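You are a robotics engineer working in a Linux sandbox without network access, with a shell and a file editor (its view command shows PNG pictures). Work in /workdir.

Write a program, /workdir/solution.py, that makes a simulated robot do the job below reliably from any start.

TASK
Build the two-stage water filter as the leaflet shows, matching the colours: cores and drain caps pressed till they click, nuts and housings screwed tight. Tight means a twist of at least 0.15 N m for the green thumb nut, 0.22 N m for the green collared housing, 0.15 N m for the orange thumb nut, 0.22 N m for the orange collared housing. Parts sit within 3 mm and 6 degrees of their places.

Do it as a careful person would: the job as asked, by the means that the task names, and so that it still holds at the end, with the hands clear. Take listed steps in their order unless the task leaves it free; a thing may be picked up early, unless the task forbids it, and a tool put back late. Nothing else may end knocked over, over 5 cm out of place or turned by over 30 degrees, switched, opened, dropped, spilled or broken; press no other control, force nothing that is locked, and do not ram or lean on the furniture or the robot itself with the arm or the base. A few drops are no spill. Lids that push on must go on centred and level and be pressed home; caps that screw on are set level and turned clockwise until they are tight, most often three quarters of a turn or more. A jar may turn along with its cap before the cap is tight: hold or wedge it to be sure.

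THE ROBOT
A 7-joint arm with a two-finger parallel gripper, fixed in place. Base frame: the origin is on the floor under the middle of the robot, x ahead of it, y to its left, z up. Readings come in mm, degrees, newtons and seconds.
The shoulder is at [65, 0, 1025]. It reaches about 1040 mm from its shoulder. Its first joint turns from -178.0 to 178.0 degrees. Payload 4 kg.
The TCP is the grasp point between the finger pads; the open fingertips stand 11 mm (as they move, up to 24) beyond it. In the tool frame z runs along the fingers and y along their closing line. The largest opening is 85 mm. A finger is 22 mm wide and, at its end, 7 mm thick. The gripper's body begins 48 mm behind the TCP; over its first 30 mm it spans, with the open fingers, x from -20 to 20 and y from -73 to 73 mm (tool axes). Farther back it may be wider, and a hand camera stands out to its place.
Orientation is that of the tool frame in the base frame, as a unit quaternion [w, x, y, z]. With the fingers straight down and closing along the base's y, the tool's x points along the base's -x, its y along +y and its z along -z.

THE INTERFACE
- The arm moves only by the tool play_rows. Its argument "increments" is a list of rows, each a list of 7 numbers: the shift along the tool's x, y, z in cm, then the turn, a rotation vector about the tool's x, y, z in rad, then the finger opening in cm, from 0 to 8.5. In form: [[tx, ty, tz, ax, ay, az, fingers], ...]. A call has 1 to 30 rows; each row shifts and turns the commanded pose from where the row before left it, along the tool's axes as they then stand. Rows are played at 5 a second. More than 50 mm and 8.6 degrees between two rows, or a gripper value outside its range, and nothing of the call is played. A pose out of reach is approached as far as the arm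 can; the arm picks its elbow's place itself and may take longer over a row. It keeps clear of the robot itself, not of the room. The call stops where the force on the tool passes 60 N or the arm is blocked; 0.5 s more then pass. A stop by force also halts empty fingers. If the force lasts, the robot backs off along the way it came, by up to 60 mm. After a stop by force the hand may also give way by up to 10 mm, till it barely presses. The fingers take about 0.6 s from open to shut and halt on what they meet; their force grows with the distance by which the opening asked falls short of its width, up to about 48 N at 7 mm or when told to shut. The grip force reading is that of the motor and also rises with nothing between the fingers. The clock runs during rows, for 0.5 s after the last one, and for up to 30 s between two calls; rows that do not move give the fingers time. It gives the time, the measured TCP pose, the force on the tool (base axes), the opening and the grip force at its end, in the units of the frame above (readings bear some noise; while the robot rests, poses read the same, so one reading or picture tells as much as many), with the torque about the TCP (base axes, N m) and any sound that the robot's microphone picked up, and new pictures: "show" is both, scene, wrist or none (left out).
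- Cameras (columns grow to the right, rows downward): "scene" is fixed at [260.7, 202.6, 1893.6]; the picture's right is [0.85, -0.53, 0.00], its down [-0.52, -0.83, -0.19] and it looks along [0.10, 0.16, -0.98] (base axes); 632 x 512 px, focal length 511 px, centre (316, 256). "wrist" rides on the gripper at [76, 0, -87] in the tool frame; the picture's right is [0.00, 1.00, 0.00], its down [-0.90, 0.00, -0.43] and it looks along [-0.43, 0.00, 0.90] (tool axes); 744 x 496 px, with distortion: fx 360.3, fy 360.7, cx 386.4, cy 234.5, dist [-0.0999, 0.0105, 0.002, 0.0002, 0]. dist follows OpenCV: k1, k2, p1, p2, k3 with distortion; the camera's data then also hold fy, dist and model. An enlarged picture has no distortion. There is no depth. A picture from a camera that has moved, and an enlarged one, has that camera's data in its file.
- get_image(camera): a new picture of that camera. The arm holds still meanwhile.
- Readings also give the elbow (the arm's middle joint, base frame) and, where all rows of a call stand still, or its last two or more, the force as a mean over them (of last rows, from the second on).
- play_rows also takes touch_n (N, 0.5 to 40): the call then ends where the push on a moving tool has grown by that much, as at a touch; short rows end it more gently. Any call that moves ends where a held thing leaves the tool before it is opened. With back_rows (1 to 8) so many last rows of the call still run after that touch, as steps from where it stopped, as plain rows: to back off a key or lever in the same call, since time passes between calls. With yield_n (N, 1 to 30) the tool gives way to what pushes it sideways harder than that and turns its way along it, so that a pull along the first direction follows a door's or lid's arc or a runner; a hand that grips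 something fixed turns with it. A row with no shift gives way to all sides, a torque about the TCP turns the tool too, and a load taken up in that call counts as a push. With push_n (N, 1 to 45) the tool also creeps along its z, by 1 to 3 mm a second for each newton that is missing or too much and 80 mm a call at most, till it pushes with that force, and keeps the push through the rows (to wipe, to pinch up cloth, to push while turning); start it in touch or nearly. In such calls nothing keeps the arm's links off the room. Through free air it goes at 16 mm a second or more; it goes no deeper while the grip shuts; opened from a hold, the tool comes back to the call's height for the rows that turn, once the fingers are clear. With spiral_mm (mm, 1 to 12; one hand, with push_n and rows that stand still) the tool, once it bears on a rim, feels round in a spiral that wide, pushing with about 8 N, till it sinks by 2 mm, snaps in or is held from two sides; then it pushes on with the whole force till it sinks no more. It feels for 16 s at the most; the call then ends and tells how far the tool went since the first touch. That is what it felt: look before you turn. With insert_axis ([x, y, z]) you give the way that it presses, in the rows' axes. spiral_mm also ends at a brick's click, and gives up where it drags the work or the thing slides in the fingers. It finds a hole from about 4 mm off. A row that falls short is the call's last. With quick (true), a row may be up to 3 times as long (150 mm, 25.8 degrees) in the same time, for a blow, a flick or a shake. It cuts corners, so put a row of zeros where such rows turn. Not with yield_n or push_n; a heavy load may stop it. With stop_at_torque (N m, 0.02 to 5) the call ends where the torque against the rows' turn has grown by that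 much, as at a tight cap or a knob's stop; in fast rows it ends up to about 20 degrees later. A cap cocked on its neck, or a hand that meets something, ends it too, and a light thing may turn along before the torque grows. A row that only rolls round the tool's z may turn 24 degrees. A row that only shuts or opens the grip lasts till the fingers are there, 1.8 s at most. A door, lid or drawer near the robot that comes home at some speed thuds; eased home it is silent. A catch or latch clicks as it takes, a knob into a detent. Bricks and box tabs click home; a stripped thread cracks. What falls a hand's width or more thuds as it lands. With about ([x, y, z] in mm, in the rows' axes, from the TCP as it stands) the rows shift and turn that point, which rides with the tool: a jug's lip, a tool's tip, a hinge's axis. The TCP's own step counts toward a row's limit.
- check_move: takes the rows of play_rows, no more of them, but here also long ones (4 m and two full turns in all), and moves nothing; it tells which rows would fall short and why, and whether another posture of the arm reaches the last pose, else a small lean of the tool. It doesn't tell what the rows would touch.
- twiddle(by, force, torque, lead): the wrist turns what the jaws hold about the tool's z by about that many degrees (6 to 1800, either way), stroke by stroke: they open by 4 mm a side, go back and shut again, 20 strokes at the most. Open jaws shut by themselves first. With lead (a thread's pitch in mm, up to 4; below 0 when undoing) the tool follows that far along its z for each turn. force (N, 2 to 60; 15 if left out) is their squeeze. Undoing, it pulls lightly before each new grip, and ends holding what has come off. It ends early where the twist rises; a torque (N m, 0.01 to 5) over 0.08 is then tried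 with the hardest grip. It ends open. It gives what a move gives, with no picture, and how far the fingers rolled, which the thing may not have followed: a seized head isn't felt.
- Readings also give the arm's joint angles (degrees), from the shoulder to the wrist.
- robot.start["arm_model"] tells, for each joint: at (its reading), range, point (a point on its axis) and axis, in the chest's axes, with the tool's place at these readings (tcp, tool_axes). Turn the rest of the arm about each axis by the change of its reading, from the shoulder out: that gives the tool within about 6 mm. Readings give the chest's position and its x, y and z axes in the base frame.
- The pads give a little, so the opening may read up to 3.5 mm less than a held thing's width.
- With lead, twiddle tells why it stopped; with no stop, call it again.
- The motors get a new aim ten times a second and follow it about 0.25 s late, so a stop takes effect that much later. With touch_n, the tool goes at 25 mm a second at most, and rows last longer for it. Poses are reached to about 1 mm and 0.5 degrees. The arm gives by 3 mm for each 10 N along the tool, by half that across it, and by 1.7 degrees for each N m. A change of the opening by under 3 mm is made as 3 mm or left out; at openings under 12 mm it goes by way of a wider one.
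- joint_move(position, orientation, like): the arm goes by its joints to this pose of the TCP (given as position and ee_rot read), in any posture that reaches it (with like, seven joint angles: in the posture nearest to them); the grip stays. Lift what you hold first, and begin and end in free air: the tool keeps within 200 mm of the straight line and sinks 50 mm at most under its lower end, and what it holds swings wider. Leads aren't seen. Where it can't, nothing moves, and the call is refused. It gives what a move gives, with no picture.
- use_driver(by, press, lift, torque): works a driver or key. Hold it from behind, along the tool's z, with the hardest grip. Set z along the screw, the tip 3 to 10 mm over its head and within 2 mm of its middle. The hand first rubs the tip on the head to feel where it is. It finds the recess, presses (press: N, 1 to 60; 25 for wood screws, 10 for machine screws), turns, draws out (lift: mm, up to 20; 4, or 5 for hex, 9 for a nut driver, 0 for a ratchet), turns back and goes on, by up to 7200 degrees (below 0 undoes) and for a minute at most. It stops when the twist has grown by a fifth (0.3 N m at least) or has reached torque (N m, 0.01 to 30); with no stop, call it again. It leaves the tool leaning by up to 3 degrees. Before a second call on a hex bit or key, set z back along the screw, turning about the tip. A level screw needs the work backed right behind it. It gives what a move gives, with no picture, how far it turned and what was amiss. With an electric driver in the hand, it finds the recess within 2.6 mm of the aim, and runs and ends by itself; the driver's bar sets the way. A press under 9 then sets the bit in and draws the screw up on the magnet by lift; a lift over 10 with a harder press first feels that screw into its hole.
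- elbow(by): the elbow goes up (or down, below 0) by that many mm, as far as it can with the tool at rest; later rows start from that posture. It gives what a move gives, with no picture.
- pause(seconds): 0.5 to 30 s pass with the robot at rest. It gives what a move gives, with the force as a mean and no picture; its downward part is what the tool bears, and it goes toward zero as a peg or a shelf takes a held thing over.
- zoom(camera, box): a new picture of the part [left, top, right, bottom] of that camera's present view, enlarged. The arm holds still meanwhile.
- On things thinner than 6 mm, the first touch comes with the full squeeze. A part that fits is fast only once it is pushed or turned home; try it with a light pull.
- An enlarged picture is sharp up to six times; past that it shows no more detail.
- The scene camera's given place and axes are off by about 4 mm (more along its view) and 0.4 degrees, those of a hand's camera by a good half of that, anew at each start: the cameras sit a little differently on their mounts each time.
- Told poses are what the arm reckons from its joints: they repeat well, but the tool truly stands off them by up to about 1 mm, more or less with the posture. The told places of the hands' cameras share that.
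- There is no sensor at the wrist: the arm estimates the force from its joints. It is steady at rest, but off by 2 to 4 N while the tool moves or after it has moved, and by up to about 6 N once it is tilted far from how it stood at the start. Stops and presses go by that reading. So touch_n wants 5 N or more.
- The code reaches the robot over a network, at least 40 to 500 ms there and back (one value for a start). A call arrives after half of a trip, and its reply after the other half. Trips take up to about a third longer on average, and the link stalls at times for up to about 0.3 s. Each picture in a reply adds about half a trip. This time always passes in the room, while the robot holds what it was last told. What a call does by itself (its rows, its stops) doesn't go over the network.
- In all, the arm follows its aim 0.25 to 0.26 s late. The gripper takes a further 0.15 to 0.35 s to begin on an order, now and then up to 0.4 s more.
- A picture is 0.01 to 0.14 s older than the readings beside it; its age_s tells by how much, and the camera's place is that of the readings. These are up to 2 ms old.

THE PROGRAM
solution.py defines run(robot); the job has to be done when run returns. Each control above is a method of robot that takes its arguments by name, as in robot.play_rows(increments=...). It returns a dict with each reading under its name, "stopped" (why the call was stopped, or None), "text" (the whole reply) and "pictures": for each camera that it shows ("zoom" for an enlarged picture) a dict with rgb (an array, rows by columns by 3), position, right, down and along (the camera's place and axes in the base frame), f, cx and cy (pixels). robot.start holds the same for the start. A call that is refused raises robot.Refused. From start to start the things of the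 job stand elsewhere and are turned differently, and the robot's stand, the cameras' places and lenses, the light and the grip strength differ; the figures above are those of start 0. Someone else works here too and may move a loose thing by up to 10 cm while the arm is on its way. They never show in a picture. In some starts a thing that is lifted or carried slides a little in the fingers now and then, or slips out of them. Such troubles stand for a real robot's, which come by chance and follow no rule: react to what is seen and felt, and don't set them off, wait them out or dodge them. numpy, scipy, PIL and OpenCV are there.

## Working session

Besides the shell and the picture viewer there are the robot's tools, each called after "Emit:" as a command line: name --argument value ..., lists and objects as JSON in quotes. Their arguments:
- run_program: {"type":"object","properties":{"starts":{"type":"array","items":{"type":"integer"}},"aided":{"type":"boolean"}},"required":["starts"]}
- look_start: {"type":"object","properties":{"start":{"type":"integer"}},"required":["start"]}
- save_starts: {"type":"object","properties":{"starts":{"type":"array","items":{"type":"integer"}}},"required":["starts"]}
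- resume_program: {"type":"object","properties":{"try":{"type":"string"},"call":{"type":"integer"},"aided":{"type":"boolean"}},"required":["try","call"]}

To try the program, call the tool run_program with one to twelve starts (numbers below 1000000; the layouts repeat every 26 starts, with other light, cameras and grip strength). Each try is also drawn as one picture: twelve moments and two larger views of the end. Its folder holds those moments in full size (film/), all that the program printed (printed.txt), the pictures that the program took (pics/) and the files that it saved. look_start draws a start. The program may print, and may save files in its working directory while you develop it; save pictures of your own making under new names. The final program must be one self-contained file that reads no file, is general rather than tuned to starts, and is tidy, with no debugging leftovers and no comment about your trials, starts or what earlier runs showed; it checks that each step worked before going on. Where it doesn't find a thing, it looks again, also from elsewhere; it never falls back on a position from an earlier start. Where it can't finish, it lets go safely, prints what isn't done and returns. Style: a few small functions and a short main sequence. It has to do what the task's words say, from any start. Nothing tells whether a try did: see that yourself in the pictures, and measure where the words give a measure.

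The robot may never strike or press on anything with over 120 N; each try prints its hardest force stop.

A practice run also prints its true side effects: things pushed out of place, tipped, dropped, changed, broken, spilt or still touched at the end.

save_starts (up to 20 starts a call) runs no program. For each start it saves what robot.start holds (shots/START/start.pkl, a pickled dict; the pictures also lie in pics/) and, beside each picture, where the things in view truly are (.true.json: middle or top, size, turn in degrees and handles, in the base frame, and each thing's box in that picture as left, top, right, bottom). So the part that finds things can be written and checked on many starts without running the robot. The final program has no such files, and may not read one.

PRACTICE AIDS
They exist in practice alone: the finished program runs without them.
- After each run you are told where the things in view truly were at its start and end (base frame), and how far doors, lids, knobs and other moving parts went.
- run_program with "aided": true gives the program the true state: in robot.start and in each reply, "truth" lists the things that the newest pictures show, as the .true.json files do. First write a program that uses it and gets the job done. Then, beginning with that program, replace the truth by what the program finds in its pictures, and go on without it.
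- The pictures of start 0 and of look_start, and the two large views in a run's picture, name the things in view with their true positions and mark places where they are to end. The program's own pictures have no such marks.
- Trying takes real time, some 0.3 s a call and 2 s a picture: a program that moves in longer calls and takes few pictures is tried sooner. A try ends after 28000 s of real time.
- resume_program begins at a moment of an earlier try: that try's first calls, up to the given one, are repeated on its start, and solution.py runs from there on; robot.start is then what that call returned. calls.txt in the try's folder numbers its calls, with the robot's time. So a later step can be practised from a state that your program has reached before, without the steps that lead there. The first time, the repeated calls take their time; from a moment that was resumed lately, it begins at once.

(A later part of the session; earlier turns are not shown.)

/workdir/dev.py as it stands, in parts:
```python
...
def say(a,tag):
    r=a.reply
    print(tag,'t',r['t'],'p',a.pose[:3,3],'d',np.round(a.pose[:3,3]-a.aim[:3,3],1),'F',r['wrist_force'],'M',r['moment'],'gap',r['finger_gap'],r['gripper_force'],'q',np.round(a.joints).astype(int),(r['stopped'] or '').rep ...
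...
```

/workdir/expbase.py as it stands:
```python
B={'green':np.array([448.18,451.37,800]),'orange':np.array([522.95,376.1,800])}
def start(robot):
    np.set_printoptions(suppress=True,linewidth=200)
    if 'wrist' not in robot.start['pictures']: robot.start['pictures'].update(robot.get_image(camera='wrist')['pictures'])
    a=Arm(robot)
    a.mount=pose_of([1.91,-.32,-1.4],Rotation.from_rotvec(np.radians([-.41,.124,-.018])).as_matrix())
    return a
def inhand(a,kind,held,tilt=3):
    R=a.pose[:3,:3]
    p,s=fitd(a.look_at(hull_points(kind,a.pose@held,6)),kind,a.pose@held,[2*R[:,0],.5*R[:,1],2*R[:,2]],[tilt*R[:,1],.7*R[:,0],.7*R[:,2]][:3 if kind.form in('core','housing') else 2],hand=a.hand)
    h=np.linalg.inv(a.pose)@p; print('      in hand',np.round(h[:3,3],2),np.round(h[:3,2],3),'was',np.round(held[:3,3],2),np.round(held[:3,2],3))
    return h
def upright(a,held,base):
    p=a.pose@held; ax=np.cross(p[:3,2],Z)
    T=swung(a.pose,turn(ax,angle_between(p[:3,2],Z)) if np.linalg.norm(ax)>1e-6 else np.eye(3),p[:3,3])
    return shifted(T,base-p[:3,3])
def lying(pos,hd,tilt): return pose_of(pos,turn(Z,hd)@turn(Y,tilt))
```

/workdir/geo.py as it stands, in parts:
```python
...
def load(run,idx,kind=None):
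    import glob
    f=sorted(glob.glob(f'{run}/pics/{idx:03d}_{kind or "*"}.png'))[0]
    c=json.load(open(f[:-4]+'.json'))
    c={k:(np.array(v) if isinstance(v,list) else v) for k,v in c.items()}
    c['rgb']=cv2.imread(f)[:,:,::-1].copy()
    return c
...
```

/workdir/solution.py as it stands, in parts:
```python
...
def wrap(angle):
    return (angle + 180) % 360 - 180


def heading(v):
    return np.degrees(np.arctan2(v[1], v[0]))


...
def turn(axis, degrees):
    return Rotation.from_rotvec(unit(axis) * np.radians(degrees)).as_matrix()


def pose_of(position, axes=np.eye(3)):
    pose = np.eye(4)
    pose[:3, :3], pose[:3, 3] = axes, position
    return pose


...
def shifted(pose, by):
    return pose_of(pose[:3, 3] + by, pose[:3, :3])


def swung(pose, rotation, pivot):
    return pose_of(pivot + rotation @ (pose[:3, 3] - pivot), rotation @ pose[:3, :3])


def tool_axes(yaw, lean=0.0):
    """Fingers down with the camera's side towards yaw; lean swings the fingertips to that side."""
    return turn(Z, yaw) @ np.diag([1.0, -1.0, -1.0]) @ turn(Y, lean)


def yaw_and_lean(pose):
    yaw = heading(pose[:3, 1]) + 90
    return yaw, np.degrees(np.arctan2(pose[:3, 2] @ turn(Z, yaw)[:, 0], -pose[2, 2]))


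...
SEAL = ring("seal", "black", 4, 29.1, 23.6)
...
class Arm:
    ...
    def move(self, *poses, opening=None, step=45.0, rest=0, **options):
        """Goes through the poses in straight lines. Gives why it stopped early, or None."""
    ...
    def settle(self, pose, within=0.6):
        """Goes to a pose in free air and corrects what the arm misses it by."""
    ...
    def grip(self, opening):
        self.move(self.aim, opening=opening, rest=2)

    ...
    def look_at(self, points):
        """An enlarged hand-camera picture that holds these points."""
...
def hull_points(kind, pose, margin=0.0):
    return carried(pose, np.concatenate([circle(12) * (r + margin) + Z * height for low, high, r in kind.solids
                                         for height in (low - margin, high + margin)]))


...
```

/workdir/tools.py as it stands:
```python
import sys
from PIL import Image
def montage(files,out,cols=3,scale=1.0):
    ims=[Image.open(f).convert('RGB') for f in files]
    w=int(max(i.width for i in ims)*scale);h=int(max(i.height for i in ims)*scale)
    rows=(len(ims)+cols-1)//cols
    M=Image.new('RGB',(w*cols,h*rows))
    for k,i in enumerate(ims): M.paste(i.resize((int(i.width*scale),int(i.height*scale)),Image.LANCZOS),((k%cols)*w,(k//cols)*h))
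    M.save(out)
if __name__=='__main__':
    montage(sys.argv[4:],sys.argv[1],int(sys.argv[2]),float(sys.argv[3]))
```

Emit:
resume_program --try "runs/012_start2" --call 31 --aided true

```text
start 2: the program ran to its end; ended at 96 s after 60 calls; force stops 0; side effects: filter b seal is still touched; picture: runs/013_start2/film.png
truly, at the start (base frame, mm): housing seal middle [589.0, 184.0, 760.0], turned -47.0 degrees; white felt pad middle [331.0, 375.0, 745.0], turned 19.0 degrees; black carbon disc middle [124.0, 575.0, 745.0], turned 8.0 degrees; white felt pad middle [514.0, 476.0, 745.0], turned 43.0 degrees; black carbon disc middle [245.0, 515.0, 745.0], turned -147.0 degrees; white felt pad middle [225.0, 594.0, 745.0], turned -173.0 degrees; housing seal middle [651.0, 116.0, 760.0], turned -47.0 degrees; yellow strainer disc middle [228.0, 421.0, 744.0], turned -138.0 degrees; blue softener ring middle [87.0, 638.0, 746.0], turned 106.0 degrees; blue softener ring middle [350.0, 554.0, 746.0], turned -21.0 degrees; blue softener ring middle [183.0, 494.0, 746.0], turned 144.0 degrees; yellow strainer disc middle [440.0, 541.0, 744.0], turned 4.0 degrees; green core tube middle [444.0, 181.0, 752.0], turned -129.0 degrees; green thumb nut middle [544.0, 104.0, 745.0], turned -151.0 degrees; green collared housing middle [760.0, 253.0, 768.0], turned 29.0 degrees; red drain cap middle [671.0, 40.0, 747.0], turned -125.0 degrees
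truly, at the end (base frame, mm): housing seal middle [591.0, 187.0, 760.0], turned -49.0 degrees; white felt pad middle [331.0, 375.0, 745.0], turned 19.0 degrees; black carbon disc middle [124.0, 575.0, 745.0], turned 8.0 degrees; white felt pad middle [514.0, 476.0, 745.0], turned 43.0 degrees; black carbon disc middle [245.0, 515.0, 745.0], turned -147.0 degrees; white felt pad middle [225.0, 594.0, 745.0], turned -173.0 degrees; housing seal middle [600.0, 90.0, 763.0], turned 59.0 degrees; yellow strainer disc middle [228.0, 421.0, 744.0], turned -138.0 degrees; blue softener ring middle [87.0, 638.0, 746.0], turned 106.0 degrees; blue softener ring middle [350.0, 554.0, 746.0], turned -21.0 degrees; blue softener ring middle [183.0, 494.0, 746.0], turned 144.0 degrees; yellow strainer disc middle [440.0, 541.0, 744.0], turned 4.0 degrees; green core tube middle [444.0, 181.0, 752.0], turned -129.0 degrees; green thumb nut middle [454.0, 111.0, 745.0], turned -150.0 degrees; green collared housing middle [760.0, 253.0, 768.0], turned 29.0 degrees; red drain cap middle [671.0, 40.0, 747.0], turned -125.0 degrees
  91.  763.6] d [0.4 0.  2.8] F [0.0, -0.4, 4.2] M [0.03, 0.19, -0.07] gap 55.2 1.2 q [14 50  8 84 -9 46 40]  []
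grip t 46.8 p [599.4  91.  763.6] d [0.4 0.  2.8] F [0.1, -0.4, 4.4] M [0.04, 0.21, -0.07] gap 55.2 1.1 q [14 50  8 84 -9 46 40]  []
lift t 48.8 p [598.7  91.1 781.8] d [-0.3  0.1  1. ] F [0.2, 0.1, -1.0] M [-0.03, 0.01, -0.06] gap 54.8 0.0 q [14 48  8 84 -8 48 39]  []
[([590.0, 184.0, 763.0], 2), ([599.0, 91.0, 742.0], 180)]
== 53
grip t 55.2 p [600.   91.7 763.9] d [1.  0.7 2.7] F [0.7, 0.5, 4.2] M [-0.03, 0.1, -0.04] gap 53.2 0.3 q [14 50  9 84 -9 46 40]  []
grip t 56.4 p [600.   91.6 763.9] d [1.  0.6 2.7] F [0.6, 0.5, 4.2] M [-0.04, 0.09, -0.04] gap 53.2 0.8 q [14 50  9 84 -9 46 40]  []
lift t 58.4 p [599.1  91.4 781.5] d [0.1 0.4 0.3] F [0.0, 0.0, -0.6] M [-0.08, -0.01, -0.01] gap 52.8 0.1 q [15 48  9 84 -9 48 40]  []
[([590.0, 184.0, 763.0], 2), ([599.0, 91.0, 742.0], 180)]
== 50
grip t 65.2 p [599.8  92.1 764.8] d [0.8 1.1 3. ] F [0.8, 0.6, 4.5] M [0.01, 0.2, -0.03] gap 50.0 1.6 q [14 50  8 84 -9 46 40]  []
grip t 66.4 p [599.8  92.1 764.8] d [0.8 1.1 3. ] F [0.8, 0.6, 4.5] M [0.01, 0.21, -0.02] gap 50.0 1.3 q [14 50  8 84 -9 46 40]  []
lift t 68.5 p [598.5  91.2 782.1] d [-0.5  0.2  0.3] F [0.5, -0.2, -1.4] M [0.01, 0.16, -0.06] gap 50.0 0.1 q [15 48  9 84 -9 48 40]  []
[([590.0, 184.0, 763.0], 2), ([599.0, 91.0, 742.0], 180)]
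== 45
grip t 74.8 p [599.8  91.3 765.6] d [0.8 0.3 3. ] F [1.1, -0.3, 4.4] M [0.01, 0.1, -0.07] gap 45.2 0.2 q [14 50  8 85 -9 46 40]  []
grip t 76.0 p [599.8  91.2 765.6] d [0.8 0.2 3. ] F [1.1, -0.3, 4.4] M [0.01, 0.09, -0.08] gap 45.2 0.1 q [14 50  8 85 -9 46 40]  []
lift t 78.0 p [598.4  91.3 783.2] d [-0.6  0.3  0.6] F [-0.1, -0.2, -1.2] M [0.0, -0.07, -0.03] gap 44.8 0.0 q [14 48  8 84 -8 48 39]  []
[([590.0, 184.0, 763.0], 2), ([599.0, 91.0, 742.0], 180)]
down t 87.7 p [582.9 109.8 764.7] d [ 0.3  0.1 -0.2] F [0.6, 0.8, 0.6] M [-0.19, 0.16, 0.01] gap 20.4 0.0 q [16 49  8 88 -9 44 38]  []
pinch t 89.4 p [583.1 109.4 764.9] d [ 0.5 -0.3  0. ] F [0.8, 1.3, 0.3] M [-0.28, 0.1, 0.03] gap 7.6 48.0 q [17 49  8 87 -8 44 37]  []
lift t 91.6 p [583.1 109.3 785.7] d [ 1.  -0.1  0.5] F [-0.4, 0.1, -1.6] M [-0.11, -0.01, -0.12] gap 7.6 47.5 q [17 47 10 87 -9 47 38]  []
[([593.0, 187.0, 779.0], 12), ([600.0, 91.0, 763.0], 180)]
shake t 95.4 p [583.  108.8 785.9] d [ 0.9 -0.6  0.7] F [0.2, 0.9, -0.2] M [-0.16, 0.08, -0.05] gap 7.6 47.9 q [17 47  9 87 -8 47 37]  []
[([591.0, 187.0, 760.0], 0), ([600.0, 90.0, 763.0], 180)]
```

```bash
cd /workdir; grep -v "^[a-z_ ]*:" runs/013_start2/printed.txt | cut -c1-170 | tail -32 | head -8; P=runs/013_start2/pics; ls $P | grep png | tr '\n' ' '; Z=($(ls $P/*zoom.png)); n=${#Z[@]}; python3 tools.py /tmp/m.png 3 0.7 ${Z[$((n-11))]} ${Z[$((n-10))]} ${Z[$((n-5))]} ${Z[$((n-3))]} ${Z[$((n-2))]} ${Z[$((n-1))]}
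```

```text
== 55
grip t 45.5 p [599.4  91.  763.6] d [0.4 0.  2.8] F [0.0, -0.4, 4.2] M [0.03, 0.19, -0.07] gap 55.2 1.2 q [14 50  8 84 -9 46 40]  []
grip t 46.8 p [599.4  91.  763.6] d [0.4 0.  2.8] F [0.1, -0.4, 4.4] M [0.04, 0.21, -0.07] gap 55.2 1.1 q [14 50  8 84 -9 46 40]  []
lift t 48.8 p [598.7  91.1 781.8] d [-0.3  0.1  1. ] F [0.2, 0.1, -1.0] M [-0.03, 0.01, -0.06] gap 54.8 0.0 q [14 48  8 84 -8 48 39]  []
[([590.0, 184.0, 763.0], 2), ([599.0, 91.0, 742.0], 180)]
== 53
grip t 55.2 p [600.   91.7 763.9] d [1.  0.7 2.7] F [0.7, 0.5, 4.2] M [-0.03, 0.1, -0.04] gap 53.2 0.3 q [14 50  9 84 -9 46 40]  []
grip t 56.4 p [600.   91.6 763.9] d [1.  0.6 2.7] F [0.6, 0.5, 4.2] M [-0.04, 0.09, -0.04] gap 53.2 0.8 q [14 50  9 84 -9 46 40]  []
039_wrist.png 043_wrist.png 045_wrist.png 051_zoom.png 053_zoom.png 055_wrist.png 058_wrist.png 063_zoom.png 065_zoom.png 066_wrist.png 070_wrist.png 075_zoom.png 077_zoom.png 078_wrist.png 082_wrist.png 086_zoom.png 089_zoom.png 090_wrist.png 093_wrist.png 102_zoom.png 104_wrist.png 105_zoom.png 108_wrist.png 109_zoom.png 
```

View /tmp/m.png

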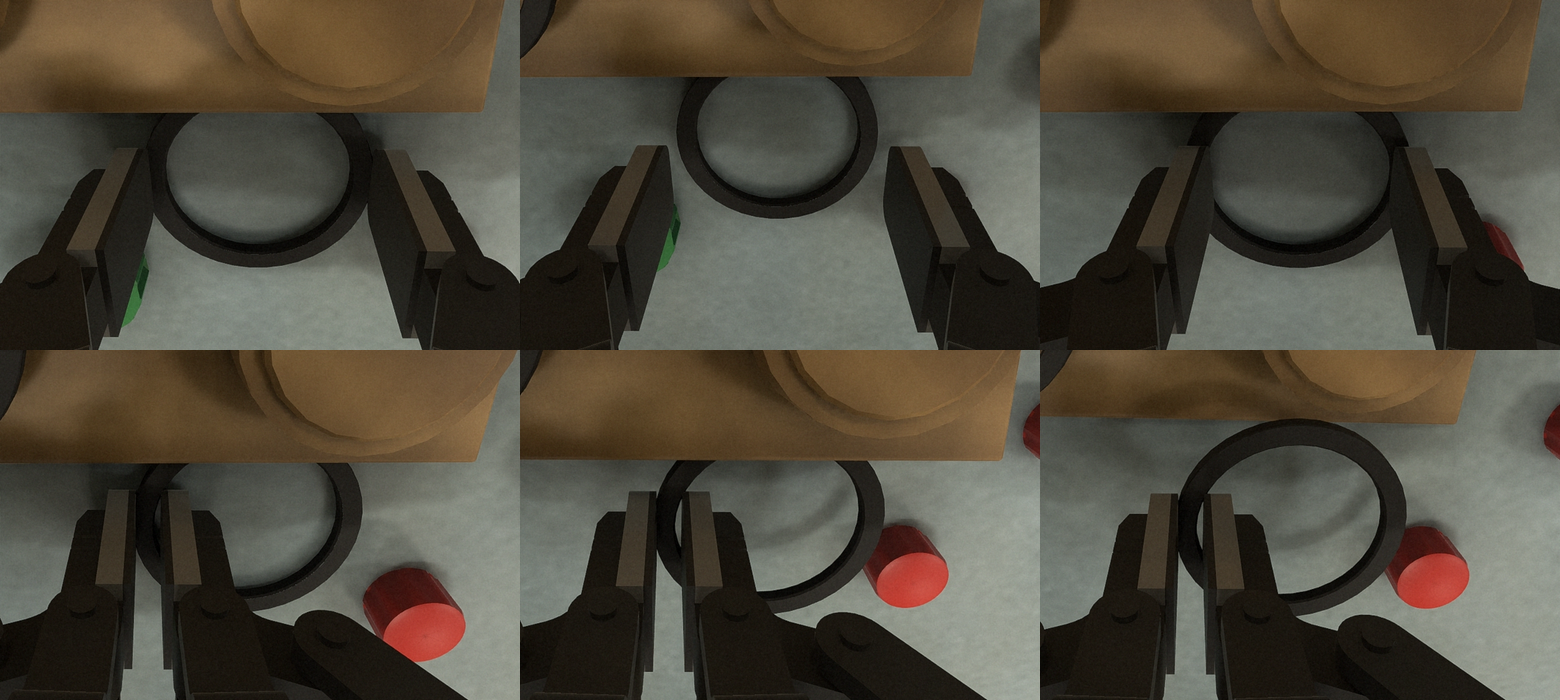

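```bash
cd /workdir && cat > exp.py <<'EOF'
def seals(robot):
    return [(t['centre'],t['tilt']) for t in robot.get_image(camera='wrist')['truth'] if 'seal' in t['name']]
def run(robot):
    a=start(robot); a.mount=np.eye(4)
    S=[np.array(t['centre']) for t in robot.start['truth'] if 'seal' in t['name']]
    az=heading(S[0]); yaw=heading(S[1]-S[0])+90
    if abs(wrap(yaw-az))>90: yaw+=180
    R=tool_axes(yaw)
    y0,_=yaw_and_lean(a.pose); az0=heading(a.pose[:3,3])
    d=wrap(yaw-az)-wrap(y0-az0)+wrap(az-az0)
    mid=(a.pose[:3,3]+S[0])/2; mid[:2]*=max(1,480/np.hypot(*mid[:2])); mid[2]=1000
    a.move(pose_of(mid,tool_axes(y0+d/2)),pose_of([*S[0][:2],900],R))
    for k,pos in enumerate(S):
        pos=pos-2*Z; c=pos+R[:,1]*25
        a.move(pose_of([*a.aim[:2,3],pos[2]+80],R),opening=18); a.move(pose_of(c+80*Z,R))
        a.settle(pose_of(c+Z*34,R))
        a.look_at(hull_points(SEAL,pose_of(pos),12))
        a.move(pose_of(c+Z*20,R),step=1.5,touch_n=5); say(a,'touch step')
        if k: a.move(shifted(a.aim,-Z*2),rest=2); say(a,'press')
        a.grip(0); say(a,'pinch')
        a.look_at(hull_points(SEAL,pose_of(pos),12))
        T=a.aim
        a.move(shifted(T,Z*25),step=5,rest=2); say(a,'lift'); print(seals(robot))
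        a.look_at(hull_points(SEAL,pose_of(pos+Z*25),12))
        a.move(shifted(T,Z*80),shifted(T,Z*25),rest=10); say(a,'shake'); print(seals(robot))
        a.move(shifted(T,Z*3),step=4); a.grip(18)
EOF
cat src/*.py dev.py expbase.py exp.py > solution.py
```

```text
(no output)
```

Emit:
run_program --starts '[2,7]' --aided true

```text
start 2: the program ran to its end; ended at 46 s after 34 calls; force stops 0; side effects: none; picture: runs/014_start2/film.png
truly, at the start (base frame, mm): housing seal middle [589.0, 184.0, 760.0], turned -47.0 degrees; white felt pad middle [331.0, 375.0, 745.0], turned 19.0 degrees; black carbon disc middle [124.0, 575.0, 745.0], turned 8.0 degrees; white felt pad middle [514.0, 476.0, 745.0], turned 43.0 degrees; black carbon disc middle [245.0, 515.0, 745.0], turned -147.0 degrees; white felt pad middle [225.0, 594.0, 745.0], turned -173.0 degrees; housing seal middle [651.0, 116.0, 760.0], turned -47.0 degrees; yellow strainer disc middle [228.0, 421.0, 744.0], turned -138.0 degrees; blue softener ring middle [87.0, 638.0, 746.0], turned 106.0 degrees; blue softener ring middle [350.0, 554.0, 746.0], turned -21.0 degrees; blue softener ring middle [183.0, 494.0, 746.0], turned 144.0 degrees; yellow strainer disc middle [440.0, 541.0, 744.0], turned 4.0 degrees; green core tube middle [444.0, 181.0, 752.0], turned -129.0 degrees; green thumb nut middle [544.0, 104.0, 745.0], turned -151.0 degrees; green collared housing middle [760.0, 253.0, 768.0], turned 29.0 degrees; red drain cap middle [671.0, 40.0, 747.0], turned -125.0 degrees
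truly, at the end (base frame, mm): housing seal middle [599.0, 180.0, 758.0], turned -52.0 degrees; white felt pad middle [331.0, 375.0, 745.0], turned 19.0 degrees; black carbon disc middle [124.0, 575.0, 745.0], turned 8.0 degrees; white felt pad middle [514.0, 476.0, 745.0], turned 43.0 degrees; black carbon disc middle [245.0, 515.0, 745.0], turned -147.0 degrees; white felt pad middle [225.0, 594.0, 745.0], turned -173.0 degrees; housing seal middle [664.0, 112.0, 758.0], turned -46.0 degrees; yellow strainer disc middle [228.0, 421.0, 744.0], turned -138.0 degrees; blue softener ring middle [87.0, 638.0, 746.0], turned 106.0 degrees; blue softener ring middle [350.0, 554.0, 746.0], turned -21.0 degrees; blue softener ring middle [183.0, 494.0, 746.0], turned 144.0 degrees; yellow strainer disc middle [440.0, 541.0, 744.0], turned 4.0 degrees; green core tube middle [444.0, 181.0, 752.0], turned -129.0 degrees; green thumb nut middle [544.0, 104.0, 745.0], turned -151.0 degrees; green collared housing middle [760.0, 253.0, 768.0], turned 29.0 degrees; red drain cap middle [671.0, 40.0, 747.0], turned -125.0 degrees
touch step t 12.9 p [605.8 165.2 785.2] d [0. 0. 0.] F [-0.6, 0.9, 2.2] M [-0.19, -0.01, 0.05] gap 18.4 0.0 q [22 51  9 78 -9 52 32] stopped in row 8: TOUCH []
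pinch t 14.8 p [605.8 165.2 785.3] d [0.  0.  0.1] F [-0.1, 0.5, 0.8] M [-0.09, 0.06, 0.03] gap 0.0 33.7 q [22 51  9 79 -9 51 32]  []
lift t 17.0 p [606.1 165.7 810. ] d [ 0.3  0.5 -0.2] F [0.1, -0.1, -1.3] M [-0.01, 0.07, -0.1] gap 0.0 34.0 q [22 49  9 78 -9 54 32]  []
[([592.0, 182.0, 760.0], 6), ([651.0, 116.0, 760.0], 0)]
shake t 20.8 p [605.8 165.6 809.5] d [ 0.   0.4 -0.7] F [0.4, 0.8, 0.7] M [-0.15, 0.02, 0.03] gap 0.0 34.3 q [21 48  9 78 -8 54 32]  []
[([592.0, 182.0, 760.0], 6), ([651.0, 116.0, 760.0], 0)]
touch step t 32.9 p [667.8  97.4 785.2] d [0. 0. 0.] F [-0.5, 1.3, 2.3] M [-0.25, 0.01, 0.05] gap 18.0 0.5 q [13 56  9 66 -9 58 39] stopped in row 8: TOUCH []
press t 34.1 p [667.9  97.4 785.2] d [0.1 0.  2. ] F [-1.2, 1.1, 4.4] M [-0.24, 0.06, 0.06] gap 18.0 0.5 q [13 56  9 66 -9 58 39]  []
pinch t 35.7 p [667.9  97.2 783.4] d [ 0.1 -0.2  0.2] F [0.1, 0.2, 2.7] M [-0.2, 0.06, 0.01] gap 0.0 37.7 q [13 56  9 66 -8 58 39]  []
lift t 38.0 p [668.   97.4 807.8] d [ 0.2  0.  -0.4] F [-0.8, 0.2, -0.1] M [-0.11, -0.07, -0.03] gap 0.0 38.3 q [13 54  9 65 -8 61 39]  []
[([599.0, 180.0, 758.0], 25), ([664.0, 112.0, 758.0], 24)]
shake t 41.8 p [668.1  97.7 807.9] d [ 0.3  0.3 -0.3] F [0.1, -0.3, 0.6] M [-0.07, 0.0, 0.05] gap 0.0 38.1 q [13 54  8 65 -8 61 39]  []
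[([599.0, 180.0, 758.0], 25), ([664.0, 112.0, 758.0], 24)]

start 7: the program ran to its end; ended at 48 s after 35 calls; force stops 0; side effects: none; picture: runs/014_start7/film.png
truly, at the start (base frame, mm): housing seal middle [471.0, 253.0, 760.0], turned -41.0 degrees; white felt pad middle [16.0, 734.0, 745.0], turned 47.0 degrees; black carbon disc middle [48.0, 613.0, 745.0], turned -4.0 degrees; white felt pad middle [119.0, 583.0, 745.0], turned -11.0 degrees; black carbon disc middle [204.0, 801.0, 745.0], turned -98.0 degrees; white felt pad middle [277.0, 509.0, 745.0], turned 101.0 degrees; housing seal middle [540.0, 193.0, 760.0], turned -41.0 degrees; yellow strainer disc middle [240.0, 587.0, 744.0], turned 147.0 degrees; blue softener ring middle [361.0, 235.0, 746.0], turned -117.0 degrees; blue softener ring middle [187.0, 336.0, 746.0], turned -120.0 degrees; blue softener ring middle [344.0, 742.0, 746.0], turned 5.0 degrees; yellow strainer disc middle [173.0, 646.0, 744.0], turned 159.0 degrees; green core tube middle [742.0, 252.0, 753.0], turned 42.0 degrees; green thumb nut middle [256.0, 295.0, 745.0], turned 179.0 degrees; green collared housing middle [638.0, 141.0, 768.0], turned 141.0 degrees; red drain cap middle [151.0, 524.0, 747.0], turned -15.0 degrees
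truly, at the end (base frame, mm): housing seal middle [481.0, 255.0, 759.0], turned -54.0 degrees; white felt pad middle [16.0, 734.0, 745.0], turned 47.0 degrees; black carbon disc middle [48.0, 613.0, 745.0], turned -4.0 degrees; white felt pad middle [119.0, 583.0, 745.0], turned -11.0 degrees; black carbon disc middle [204.0, 801.0, 745.0], turned -98.0 degrees; white felt pad middle [277.0, 509.0, 745.0], turned 101.0 degrees; housing seal middle [551.0, 183.0, 757.0], turned -36.0 degrees; yellow strainer disc middle [240.0, 587.0, 744.0], turned 147.0 degrees; blue softener ring middle [361.0, 235.0, 746.0], turned -117.0 degrees; blue softener ring middle [187.0, 336.0, 746.0], turned -120.0 degrees; blue softener ring middle [344.0, 742.0, 746.0], turned 5.0 degrees; yellow strainer disc middle [173.0, 646.0, 744.0], turned 159.0 degrees; green core tube middle [742.0, 252.0, 753.0], turned 42.0 degrees; green thumb nut middle [256.0, 295.0, 745.0], turned 179.0 degrees; green collared housing middle [638.0, 141.0, 768.0], turned 141.0 degrees; red drain cap middle [151.0, 524.0, 747.0], turned -15.0 degrees
touch step t 14.3 p [490.  236.8 785.1] d [0. 0. 0.] F [1.4, -0.3, 2.2] M [-0.03, 0.14, 0.05] gap 18.0 0.0 q [ 16  45 -20  96  21  43   3] stopped in row 7: TOUCH []
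pinch t 16.2 p [490.1 236.8 785.3] d [0.1 0.  0.2] F [1.8, 0.1, 1.7] M [-0.01, 0.08, -0.12] gap 0.0 40.3 q [ 16  45 -20  96  21  43   3]  []
lift t 18.5 p [489.9 236.6 810.2] d [-0.1 -0.2  0.1] F [0.5, 0.5, -0.1] M [-0.08, 0.24, -0.1] gap 0.0 40.2 q [ 15  43 -21  95  20  46   4]  []
[([480.0, 254.0, 759.0], 25), ([540.0, 193.0, 760.0], 0)]
shake t 22.6 p [489.5 236.6 810.4] d [-0.5 -0.2  0.3] F [1.5, 1.2, 2.0] M [-0.13, 0.24, -0.04] gap 0.0 40.2 q [ 15  43 -21  95  20  46   4]  []
[([480.0, 254.0, 759.0], 25), ([540.0, 193.0, 760.0], 0)]
touch step t 35.1 p [558.7 176.2 785. ] d [0. 0. 0.] F [0.2, -1.0, 3.1] M [0.16, 0.16, 0.12] gap 18.0 0.1 q [  8  49 -20  87  20  48  14] stopped in row 8: TOUCH []
press t 36.4 p [558.9 176.2 785. ] d [0.2 0.  2. ] F [-0.3, -1.3, 5.6] M [0.18, 0.2, 0.11] gap 18.0 0.3 q [  8  48 -20  87  20  48  14]  []
pinch t 38.1 p [559.5 176.  784.1] d [ 0.8 -0.2  1.1] F [1.6, -1.7, 4.5] M [0.27, 0.24, 0.09] gap 0.0 40.5 q [  8  48 -20  88  20  47  14]  []
lift t 40.4 p [558.7 176.7 807.9] d [ 0.   0.5 -0.1] F [0.1, -1.3, 1.3] M [0.23, -0.07, -0.19] gap 0.0 39.9 q [  8  46 -20  87  20  50  14]  []
[([481.0, 255.0, 759.0], 27), ([551.0, 183.0, 757.0], 29)]
shake t 44.4 p [558.6 176.3 808.6] d [-0.1  0.1  0.6] F [0.9, -0.1, 1.2] M [0.01, 0.14, -0.26] gap 0.0 40.2 q [  8  46 -20  87  19  50  15]  []
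[([481.0, 255.0, 759.0], 27), ([551.0, 183.0, 757.0], 29)]
```

```bash
cd /workdir && cat > exp.py <<'EOF'
def seals(robot):
    return [(t['centre'],t['tilt']) for t in robot.get_image(camera='wrist')['truth'] if 'seal' in t['name']]
def near(robot,pos):
    return min((np.array(c) for c,_ in seals(robot)),key=lambda c:np.linalg.norm(c-pos))
def run(robot):
    a=start(robot); a.mount=np.eye(4)
    S=[np.array(t['centre']) for t in robot.start['truth'] if 'seal' in t['name']]
    var={589:0,471:1,607:2}[int(S[0][0])]
    az=heading(S[0]); yaw=heading(S[1]-S[0])+90
    if abs(wrap(yaw-az))>90: yaw+=180
    R=tool_axes(yaw)
    y0,_=yaw_and_lean(a.pose); az0=heading(a.pose[:3,3])
    d=wrap(yaw-az)-wrap(y0-az0)+wrap(az-az0)
    mid=(a.pose[:3,3]+S[0])/2; mid[:2]*=max(1,480/np.hypot(*mid[:2])); mid[2]=1000
    a.move(pose_of(mid,tool_axes(y0+d/2)),pose_of([*S[0][:2],900],R))
    # gentle pinch
    pos=S[0]-2*Z; c=pos+R[:,1]*25
    a.move(pose_of(c+80*Z,R),opening=15); a.settle(pose_of(c+Z*34,R))
    a.move(pose_of(c+Z*20,R),step=1.5,touch_n=5); say(a,'touch step')
    a.move(shifted(a.aim,-Z*.5)); a.grip((8,7,6)[var]); say(a,'pinch')
    a.look_at(hull_points(SEAL,pose_of(pos),12)); T=a.aim
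    a.move(shifted(T,Z*15),step=3,rest=2); say(a,'lift'); print(seals(robot))
    a.look_at(hull_points(SEAL,pose_of(pos+Z*15),12))
    a.move(shifted(T,Z*80),shifted(T,Z*15),rest=6); say(a,'shake'); print(seals(robot))
    a.move(shifted(T,Z*2),step=4); a.grip(15)
    # tip onto the step
    a.move(shifted(a.aim,50*Z)); a.move(pose_of(S[1]+50*Z,R),opening=68,rest=2)
    pos=near(robot,S[1])-2*Z
    T=pose_of(pos+Z*(19.4-1.5),R); a.settle(T); a.grip((53,50,54)[var]); say(a,'grip')
    low=pos+R[:,1]*25
    T2=swung(T,turn(np.cross(-R[:,1],Z),7),low)
    a.move(swung(T,turn(np.cross(-R[:,1],Z),3.5),low),T2,rest=2); say(a,'rolled'); print(seals(robot))
    a.look_at(hull_points(SEAL,pose_of(pos),12))
    a.move(shifted(T2,R[:,1]*6),step=2,rest=2); say(a,'shifted'); print(seals(robot))
    a.grip(66); a.move(shifted(a.aim,25*Z),step=8); print(seals(robot))
    a.look_at(hull_points(SEAL,pose_of(pos),12))
EOF
cat src/*.py dev.py expbase.py exp.py > solution.py
```

```text
(no output)
```

Emit:
run_program --starts '[2,7,3]' --aided true

```text
start 2: the program ran to its end; ended at 39 s after 32 calls; force stops 0; side effects: none; picture: runs/015_start2/film.png
truly, at the start (base frame, mm): housing seal middle [589.0, 184.0, 760.0], turned -47.0 degrees; white felt pad middle [331.0, 375.0, 745.0], turned 19.0 degrees; black carbon disc middle [124.0, 575.0, 745.0], turned 8.0 degrees; white felt pad middle [514.0, 476.0, 745.0], turned 43.0 degrees; black carbon disc middle [245.0, 515.0, 745.0], turned -147.0 degrees; white felt pad middle [225.0, 594.0, 745.0], turned -173.0 degrees; housing seal middle [651.0, 116.0, 760.0], turned -47.0 degrees; yellow strainer disc middle [228.0, 421.0, 744.0], turned -138.0 degrees; blue softener ring middle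 [87.0, 638.0, 746.0], turned 106.0 degrees; blue softener ring middle [350.0, 554.0, 746.0], turned -21.0 degrees; blue softener ring middle [183.0, 494.0, 746.0], turned 144.0 degrees; yellow strainer disc middle [440.0, 541.0, 744.0], turned 4.0 degrees; green core tube middle [444.0, 181.0, 752.0], turned -129.0 degrees; green thumb nut middle [544.0, 104.0, 745.0], turned -151.0 degrees; green collared housing middle [760.0, 253.0, 768.0], turned 29.0 degrees; red drain cap middle [671.0, 40.0, 747.0], turned -125.0 degrees
truly, at the end (base frame, mm): housing seal middle [589.0, 183.0, 760.0], turned -47.0 degrees; white felt pad middle [331.0, 375.0, 745.0], turned 19.0 degrees; black carbon disc middle [124.0, 575.0, 745.0], turned 8.0 degrees; white felt pad middle [514.0, 476.0, 745.0], turned 43.0 degrees; black carbon disc middle [245.0, 515.0, 745.0], turned -147.0 degrees; white felt pad middle [225.0, 594.0, 745.0], turned -173.0 degrees; housing seal middle [656.0, 111.0, 760.0], turned -47.0 degrees; yellow strainer disc middle [228.0, 421.0, 744.0], turned -138.0 degrees; blue softener ring middle [87.0, 638.0, 746.0], turned 106.0 degrees; blue softener ring middle [350.0, 554.0, 746.0], turned -21.0 degrees; blue softener ring middle [183.0, 494.0, 746.0], turned 144.0 degrees; yellow strainer disc middle [440.0, 541.0, 744.0], turned 4.0 degrees; green core tube middle [444.0, 181.0, 752.0], turned -129.0 degrees; green thumb nut middle [544.0, 104.0, 745.0], turned -151.0 degrees; green collared housing middle [760.0, 253.0, 768.0], turned 29.0 degrees; red drain cap middle [671.0, 40.0, 747.0], turned -125.0 degrees
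touch step t 10.9 p [606.6 165.5 785.2] d [0. 0. 0.] F [-0.2, 0.4, 1.7] M [-0.15, 0.05, 0.08] gap 15.2 0.0 q [22 51 10 78 -9 52 32] stopped in row 8: TOUCH []
pinch t 13.3 p [606.1 165.3 784.9] d [-0.5 -0.2  0.2] F [0.8, 0.6, 3.5] M [-0.05, 0.0, 0.03] gap 8.8 0.1 q [22 51 10 78 -9 52 32]  []
lift t 15.6 p [606.2 165.1 799.6] d [-0.4 -0.4 -0.1] F [1.1, 1.0, 0.5] M [-0.16, 0.03, 0.01] gap 8.8 0.1 q [22 50 10 78 -9 54 32]  []
[([589.0, 183.0, 760.0], 0), ([651.0, 116.0, 760.0], 0)]
shake t 18.6 p [605.7 165.1 799.4] d [-0.9 -0.4 -0.3] F [0.5, 0.0, 1.7] M [-0.13, 0.08, 0.0] gap 8.8 0.2 q [22 50  9 78 -8 53 32]  []
[([589.0, 183.0, 760.0], 0), ([651.0, 116.0, 760.0], 0)]
grip t 31.4 p [650.3 116.5 776.5] d [-0.2  0.2  0.2] F [0.4, 1.5, 1.4] M [-0.31, 0.04, -0.04] gap 58.0 23.0 q [16 55  9 71 -9 55 37]  []
rolled t 32.8 p [652.9 113.9 779.4] d [ 0.3 -0.4  0.6] F [-0.7, 1.9, 2.6] M [-0.34, 0.01, -0.04] gap 58.0 23.3 q [ 10  58   6  64 -12  63  41]  []
[([589.0, 183.0, 760.0], 0), ([652.0, 115.0, 763.0], 8)]
shifted t 35.0 p [656.7 109.7 778.5] d [ 0.1 -0.1 -0.3] F [-0.9, 1.1, 1.0] M [-0.28, -0.16, 0.06] gap 58.0 22.8 q [ 10  58   6  63 -12  64  41]  []
[([589.0, 183.0, 760.0], 0), ([656.0, 111.0, 762.0], 8)]
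[([589.0, 183.0, 760.0], 0), ([656.0, 111.0, 760.0], 8)]

start 7: the program ran to its end; ended at 37 s after 29 calls; force stops 0; side effects: none; picture: runs/015_start7/film.png
truly, at the start (base frame, mm): housing seal middle [471.0, 253.0, 760.0], turned -41.0 degrees; white felt pad middle [16.0, 734.0, 745.0], turned 47.0 degrees; black carbon disc middle [48.0, 613.0, 745.0], turned -4.0 degrees; white felt pad middle [119.0, 583.0, 745.0], turned -11.0 degrees; black carbon disc middle [204.0, 801.0, 745.0], turned -98.0 degrees; white felt pad middle [277.0, 509.0, 745.0], turned 101.0 degrees; housing seal middle [540.0, 193.0, 760.0], turned -41.0 degrees; yellow strainer disc middle [240.0, 587.0, 744.0], turned 147.0 degrees; blue softener ring middle [361.0, 235.0, 746.0], turned -117.0 degrees; blue softener ring middle [187.0, 336.0, 746.0], turned -120.0 degrees; blue softener ring middle [344.0, 742.0, 746.0], turned 5.0 degrees; yellow strainer disc middle [173.0, 646.0, 744.0], turned 159.0 degrees; green core tube middle [742.0, 252.0, 753.0], turned 42.0 degrees; green thumb nut middle [256.0, 295.0, 745.0], turned 179.0 degrees; green collared housing middle [638.0, 141.0, 768.0], turned 141.0 degrees; red drain cap middle [151.0, 524.0, 747.0], turned -15.0 degrees
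truly, at the end (base frame, mm): housing seal middle [471.0, 252.0, 760.0], turned -40.0 degrees; white felt pad middle [16.0, 734.0, 745.0], turned 47.0 degrees; black carbon disc middle [48.0, 613.0, 745.0], turned -4.0 degrees; white felt pad middle [119.0, 583.0, 745.0], turned -11.0 degrees; black carbon disc middle [204.0, 801.0, 745.0], turned -98.0 degrees; white felt pad middle [277.0, 509.0, 745.0], turned 101.0 degrees; housing seal middle [547.0, 189.0, 760.0], turned -42.0 degrees; yellow strainer disc middle [240.0, 587.0, 744.0], turned 147.0 degrees; blue softener ring middle [361.0, 235.0, 746.0], turned -117.0 degrees; blue softener ring middle [187.0, 336.0, 746.0], turned -120.0 degrees; blue softener ring middle [344.0, 742.0, 746.0], turned 5.0 degrees; yellow strainer disc middle [173.0, 646.0, 744.0], turned 159.0 degrees; green core tube middle [742.0, 252.0, 753.0], turned 42.0 degrees; green thumb nut middle [256.0, 295.0, 745.0], turned 179.0 degrees; green collared housing middle [638.0, 141.0, 768.0], turned 141.0 degrees; red drain cap middle [151.0, 524.0, 747.0], turned -15.0 degrees
touch step t 10.8 p [489.9 235.7 785.5] d [0. 0. 0.] F [2.2, -0.2, 1.7] M [-0.05, 0.25, -0.06] gap 14.8 0.0 q [ 17  45 -19  96  20  42   3] stopped in row 8: TOUCH []
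pinch t 13.4 p [490.1 236.1 785.4] d [0.2 0.4 0.4] F [2.1, 1.1, 3.2] M [0.1, 0.25, -0.06] gap 6.0 0.2 q [ 17  45 -19  96  20  42   3]  []
lift t 15.7 p [490.2 236.4 800. ] d [0.3 0.7 0. ] F [1.5, 0.4, -0.1] M [-0.14, 0.3, -0.02] gap 6.0 0.1 q [ 17  43 -20  96  20  44   4]  []
[([471.0, 252.0, 760.0], 0), ([541.0, 193.0, 760.0], 0)]
shake t 18.9 p [490.2 236.4 800.2] d [0.3 0.7 0.2] F [-0.1, 0.7, 1.7] M [-0.19, 0.28, 0.07] gap 6.0 0.1 q [ 17  43 -19  96  19  44   4]  []
[([471.0, 252.0, 760.0], 0), ([541.0, 193.0, 760.0], 0)]
grip t 28.9 p [541.2 193.5 776.3] d [0.2 0.5 0.4] F [0.4, -0.2, 5.5] M [0.07, 0.19, -0.18] gap 58.0 40.1 q [ 11  48 -19  90  20  45  12]  []
rolled t 30.6 p [543.  191.6 779.3] d [0.2 0.2 0.5] F [0.2, 0.7, 3.9] M [-0.06, 0.07, -0.08] gap 58.0 40.0 q [  5  51 -24  85  15  51  19]  []
[([471.0, 252.0, 760.0], 0), ([541.0, 192.0, 764.0], 8)]
shifted t 32.8 p [548.2 188.  778.5] d [ 0.9  0.5 -0.3] F [0.4, 0.1, 1.5] M [-0.06, 0.04, -0.04] gap 58.0 40.4 q [  4  52 -24  84  15  52  19]  []
[([471.0, 252.0, 760.0], 0), ([546.0, 188.0, 763.0], 8)]
[([471.0, 252.0, 760.0], 0), ([547.0, 189.0, 760.0], 17)]

start 3: the program ran to its end; ended at 35 s after 28 calls; force stops 0; side effects: none; picture: runs/015_start3/film.png
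truly, at the start (base frame, mm): housing seal middle [607.0, 219.0, 760.0], turned -47.0 degrees; white felt pad middle [66.0, 631.0, 745.0], turned -82.0 degrees; black carbon disc middle [294.0, 443.0, 745.0], turned 108.0 degrees; white felt pad middle [239.0, 680.0, 745.0], turned 150.0 degrees; black carbon disc middle [127.0, 675.0, 745.0], turned 58.0 degrees; white felt pad middle [235.0, 355.0, 745.0], turned 109.0 degrees; housing seal middle [670.0, 152.0, 760.0], turned -47.0 degrees; yellow strainer disc middle [389.0, 561.0, 744.0], turned 29.0 degrees; blue softener ring middle [304.0, 525.0, 746.0], turned -109.0 degrees; blue softener ring middle [176.0, 531.0, 746.0], turned -33.0 degrees; blue softener ring middle [335.0, 708.0, 746.0], turned 127.0 degrees; yellow strainer disc middle [517.0, 498.0, 744.0], turned 13.0 degrees; green core tube middle [562.0, 457.0, 752.0], turned 95.0 degrees; green thumb nut middle [303.0, 370.0, 745.0], turned -134.0 degrees; green collared housing middle [544.0, 98.0, 768.0], turned -96.0 degrees; red drain cap middle [477.0, 201.0, 747.0], turned -144.0 degrees
truly, at the end (base frame, mm): housing seal middle [607.0, 217.0, 760.0], turned -44.0 degrees; white felt pad middle [66.0, 631.0, 745.0], turned -82.0 degrees; black carbon disc middle [294.0, 443.0, 745.0], turned 108.0 degrees; white felt pad middle [239.0, 680.0, 745.0], turned 150.0 degrees; black carbon disc middle [127.0, 675.0, 745.0], turned 58.0 degrees; white felt pad middle [235.0, 355.0, 745.0], turned 109.0 degrees; housing seal middle [675.0, 147.0, 760.0], turned -47.0 degrees; yellow strainer disc middle [389.0, 561.0, 744.0], turned 29.0 degrees; blue softener ring middle [304.0, 525.0, 746.0], turned -109.0 degrees; blue softener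 ring middle [176.0, 531.0, 746.0], turned -33.0 degrees; blue softener ring middle [335.0, 708.0, 746.0], turned 127.0 degrees; yellow strainer disc middle [517.0, 498.0, 744.0], turned 13.0 degrees; green core tube middle [562.0, 457.0, 752.0], turned 95.0 degrees; green thumb nut middle [303.0, 370.0, 745.0], turned -134.0 degrees; green collared housing middle [544.0, 98.0, 768.0], turned -96.0 degrees; red drain cap middle [477.0, 201.0, 747.0], turned -144.0 degrees
touch step t 9.6 p [624.2 200.9 784.8] d [0. 0. 0.] F [-0.9, 2.1, 0.2] M [-0.27, -0.06, 0.07] gap 14.4 0.1 q [ 11  56 -18  70  18  57  12] stopped in row 8: TOUCH []
pinch t 12.1 p [623.9 201.7 785. ] d [-0.3  0.8  0.7] F [-1.8, 1.2, 1.4] M [-0.04, -0.14, 0.03] gap 4.5 1.0 q [ 11  56 -18  70  18  57  12]  []
lift t 14.3 p [624.3 201.  799.4] d [0.1 0.1 0.1] F [-0.1, -0.4, -1.8] M [0.0, -0.05, 0.17] gap 5.1 0.1 q [ 11  54 -18  69  18  59  12]  []
[([607.0, 217.0, 760.0], 2), ([670.0, 153.0, 760.0], 0)]
shake t 17.5 p [624.4 201.2 799.4] d [0.2 0.3 0.1] F [0.0, 0.1, -0.2] M [-0.01, 0.02, 0.03] gap 5.1 0.1 q [ 11  54 -18  69  17  59  13]  []
[([607.0, 217.0, 760.0], 2), ([670.0, 153.0, 760.0], 0)]
grip t 27.3 p [669.9 152.8 775.8] d [-0.1 -0.2 -0.1] F [1.4, 1.5, -1.3] M [-0.13, 0.22, 0.19] gap 57.9 12.8 q [  7  60 -17  62  17  61  19]  []
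rolled t 28.8 p [671.1 151.1 778.8] d [-0.5 -0.2 -0. ] F [0.5, -1.2, -2.2] M [0.24, 0.04, 0.09] gap 57.6 11.3 q [  3  63 -21  56  14  67  24]  []
[([607.0, 217.0, 760.0], 0), ([670.0, 152.0, 762.0], 4)]
shifted t 31.1 p [675.7 146.4 779. ] d [-0.  -0.5  0.2] F [-0.5, -0.9, -2.0] M [0.19, -0.09, 0.15] gap 57.9 13.6 q [  3  63 -21  54  14  68  25]  []
[([607.0, 217.0, 760.0], 0), ([674.0, 148.0, 762.0], 4)]
[([607.0, 217.0, 760.0], 0), ([675.0, 147.0, 760.0], 19)]
```

```bash
cd /workdir && python3 - <<'EOF'
import pickle,numpy as np
np.set_printoptions(suppress=True,linewidth=200)
for s in (0,1,5,12):
    st=pickle.load(open(f'shots/{s}/start.pkl','rb'))
    m=st['arm_model']
    if s==0: print(m)
    print(s,st['chest position'],st['chest axes'],st['joint angles'],st['elbow'],st['ee_rot'])
for s in range(13):
    st=pickle.load(open(f'shots/{s}/start.pkl','rb'))
    c=st['pictures']['scene']; p=np.array(c['position']); d=np.array(c['along']); q=p+d*(740-p[2])/d[2]
    print(s,np.round(q),np.round(np.degrees(np.arctan2(q[1],q[0]-65))),st['chest position'],np.round(st['joint angles']))
EOF
sed -n '/^def calibrate/,/^def run/p' runs/006_start0/solution.py
```

```text
{'at': [84.91, 20.26, 0.35, 84.71, -0.01, 74.88, 95.44], 'range': [[-175.0, 175.0], [-126.0, 126.0], [-175.0, 175.0], [2.0, 145.0], [-175.0, 175.0], [-117.0, 117.0], [-175.0, 175.0]], 'point': [[60.0, 0.0, -128.4], [65.4, -0.5, 0.0], [78.2, 71.5, 197.4], [78.3, 144.7, 394.7], [91.1, 345.7, 340.9], [100.6, 447.6, 313.5], [100.8, 448.0, 146.1]], 'axis': [[0.0, 0.0, 1.0], [-0.9961, 0.0888, 0.0], [-0.0307, -0.3448, -0.9382], [-0.9955, 0.0945, -0.0021], [-0.0919, -0.9617, 0.2583], [-0.9955, 0.0946, -0.002], [-0.0022, -0.0024, 1.0]], 'slides': [False, False, False, False, False, False, False], 'tcp': [101.2, 448.4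, 4.0], 'tool_axes': [[-1.0, -0.0002, -0.0022], [-0.0002, 1.0, 0.0024], [0.0022, 0.0024, -1.0]]}
0 [-0.1, 0.1, 1024.9] [[1.0, 0.0, 0.0], [0.0, 1.0, 0.0], [0.0, 0.0, 1.0]] [84.9, 20.3, 0.4, 84.7, 0.0, 74.9, 95.4] [77.9, 145.0, 1420.1] [0.001, 0.0, 1.0, 0.001]
1 [-0.1, -0.0, 1024.8] [[1.0, 0.0, 0.0], [0.0, 1.0, 0.0], [0.0, 0.0, 1.0]] [-26.2, 26.1, -60.3, 81.6, 22.5, 85.2, 146.3] [218.1, -87.1, 1405.2] [0.0, 0.002, 1.0, 0.0]
5 [-0.1, -0.0, 1024.8] [[1.0, 0.0004, 0.0], [-0.0004, 1.0, 0.0], [0.0, 0.0, 1.0]] [5.3, 15.3, -31.2, 81.8, 7.7, 85.1, 143.6] [168.0, 4.0, 1432.1] [-0.001, 0.001, 1.0, 0.001]
12 [0.1, -0.1, 1024.8] [[1.0, 0.0, 0.0], [0.0, 1.0, 0.0], [0.0, 0.0, 1.0]] [-27.8, 29.5, -55.7, 85.2, 24.5, 78.2, 150.6] [234.9, -102.0, 1393.9] [0.0, 0.0, 1.0, 0.001]
0 [380. 393. 740.] 51.0 [-0.1, 0.1, 1024.9] [85. 20.  0. 85.  0. 75. 95.]
1 [372. 330. 740.] 47.0 [-0.1, -0.0, 1024.8] [-26.  26. -60.  82.  22.  85. 146.]
2 [403. 351. 740.] 46.0 [0.2, -0.1, 1024.8] [ 18.  29. -22.  79.  11.  74. 140.]
3 [391. 417. 740.] 52.0 [-0.1, -0.0, 1024.9] [-32.  25. -65.  88.  22.  82. 145.]
4 [313. 370. 740.] 56.0 [-0.2, 0.2, 1024.9] [ 66.  17.  -1.  85.   0.  78. 113.]
5 [473. 255. 740.] 32.0 [-0.1, -0.0, 1024.8] [  5.  15. -31.  82.   8.  85. 144.]
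6 [397. 423. 740.] 52.0 [-0.1, 0.0, 1024.7] [ 38.  24.  -8.  84.   4.  73. 134.]
7 [349. 423. 740.] 56.0 [-0.2, -0.0, 1024.9] [-34.  24. -67.  85.  22.  85. 147.]
8 [402. 488. 740.] 55.0 [-0.1, 0.3, 1024.7] [ 77.  20.   5.  78.  -2.  82. 107.]
9 [266. 403. 740.] 64.0 [0.1, -0.2, 1024.8] [ -9.  22. -44.  92.  16.  73. 142.]
10 [485. 249. 740.] 31.0 [0.1, -0.0, 1024.9] [-26.  23. -59.  86.  20.  82. 146.]
11 [281. 477. 740.] 66.0 [-0.0, 0.2, 1024.7] [-41.  24. -74.  90.  23.  83. 146.]
12 [366. 354. 740.] 50.0 [0.1, -0.1, 1024.8] [-28.  30. -56.  85.  24.  78. 151.]
def calibrate(arm,bosses):
    mid=(bosses['green']+bosses['orange'])/2; az=heading(mid-[65,0,0]); sights=[]
    for yaw,h in ((110,75),(0,75),(-110,75),(-110,150),(0,150),(110,150)):
        R=tool_axes(az+yaw)
        arm.move(pose_of(mid+Z*h,R),rest=2,opening=85)
        v=arm.look_at(np.concatenate([hull_points(BOSS[c],pose_of(bosses[c]-16*Z),8) for c in STAGES]))
        for k,c in enumerate(STAGES):
            p,s=fitd(v,BOSS[c],pose_of(bosses[c]-16*Z),[4*X,4*Y,3*Z],hand=arm.hand)
            sights.append((k,v.told,carried(np.linalg.inv(v.pose),p[:3,3]+16*Z)))
    arm.move(pose_of(mid+Z*150,tool_axes(az)))
    arm.move(pose_of(bosses['green']+Z*35,tool_axes(az)),opening=15,rest=3)
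    arm.move(pose_of(bosses['green']+Z*15,tool_axes(az)),step=2,touch_n=7); say(arm,'touch')
    top=arm.pose[2,3]-finger_reach(arm.gap)
    arm.move(shifted(arm.aim,Z*60))
    def res(x):
        M=pose_of(x[:3],Rotation.from_rotvec(np.radians(x[3:6])).as_matrix())
        out=[x[:3]/2.5*.15,x[3:6]/.3*.15]
        for k,told,loc in sights:
            e=carried(np.linalg.inv(told@M),np.array([*x[6+2*k:8+2*k],top]))-loc*x[10]
            d=unit(loc); out.append(e-.7*d*(e@d))
        return np.concatenate(out)
    s=optimize.least_squares(res,[0]*6+[*bosses['green'][:2],*bosses['orange'][:2],1])
    print('cal',np.round(s.x,3),top); print(np.round(s.fun[6:].reshape(-1,3),2))
    x=s.x; arm.mount=pose_of(x[:3],Rotation.from_rotvec(np.radians(x[3:6])).as_matrix())
    return {c:np.array([*x[6+2*k:8+2*k],top]) for k,c in enumerate(STAGES)}
def run(robot):
```

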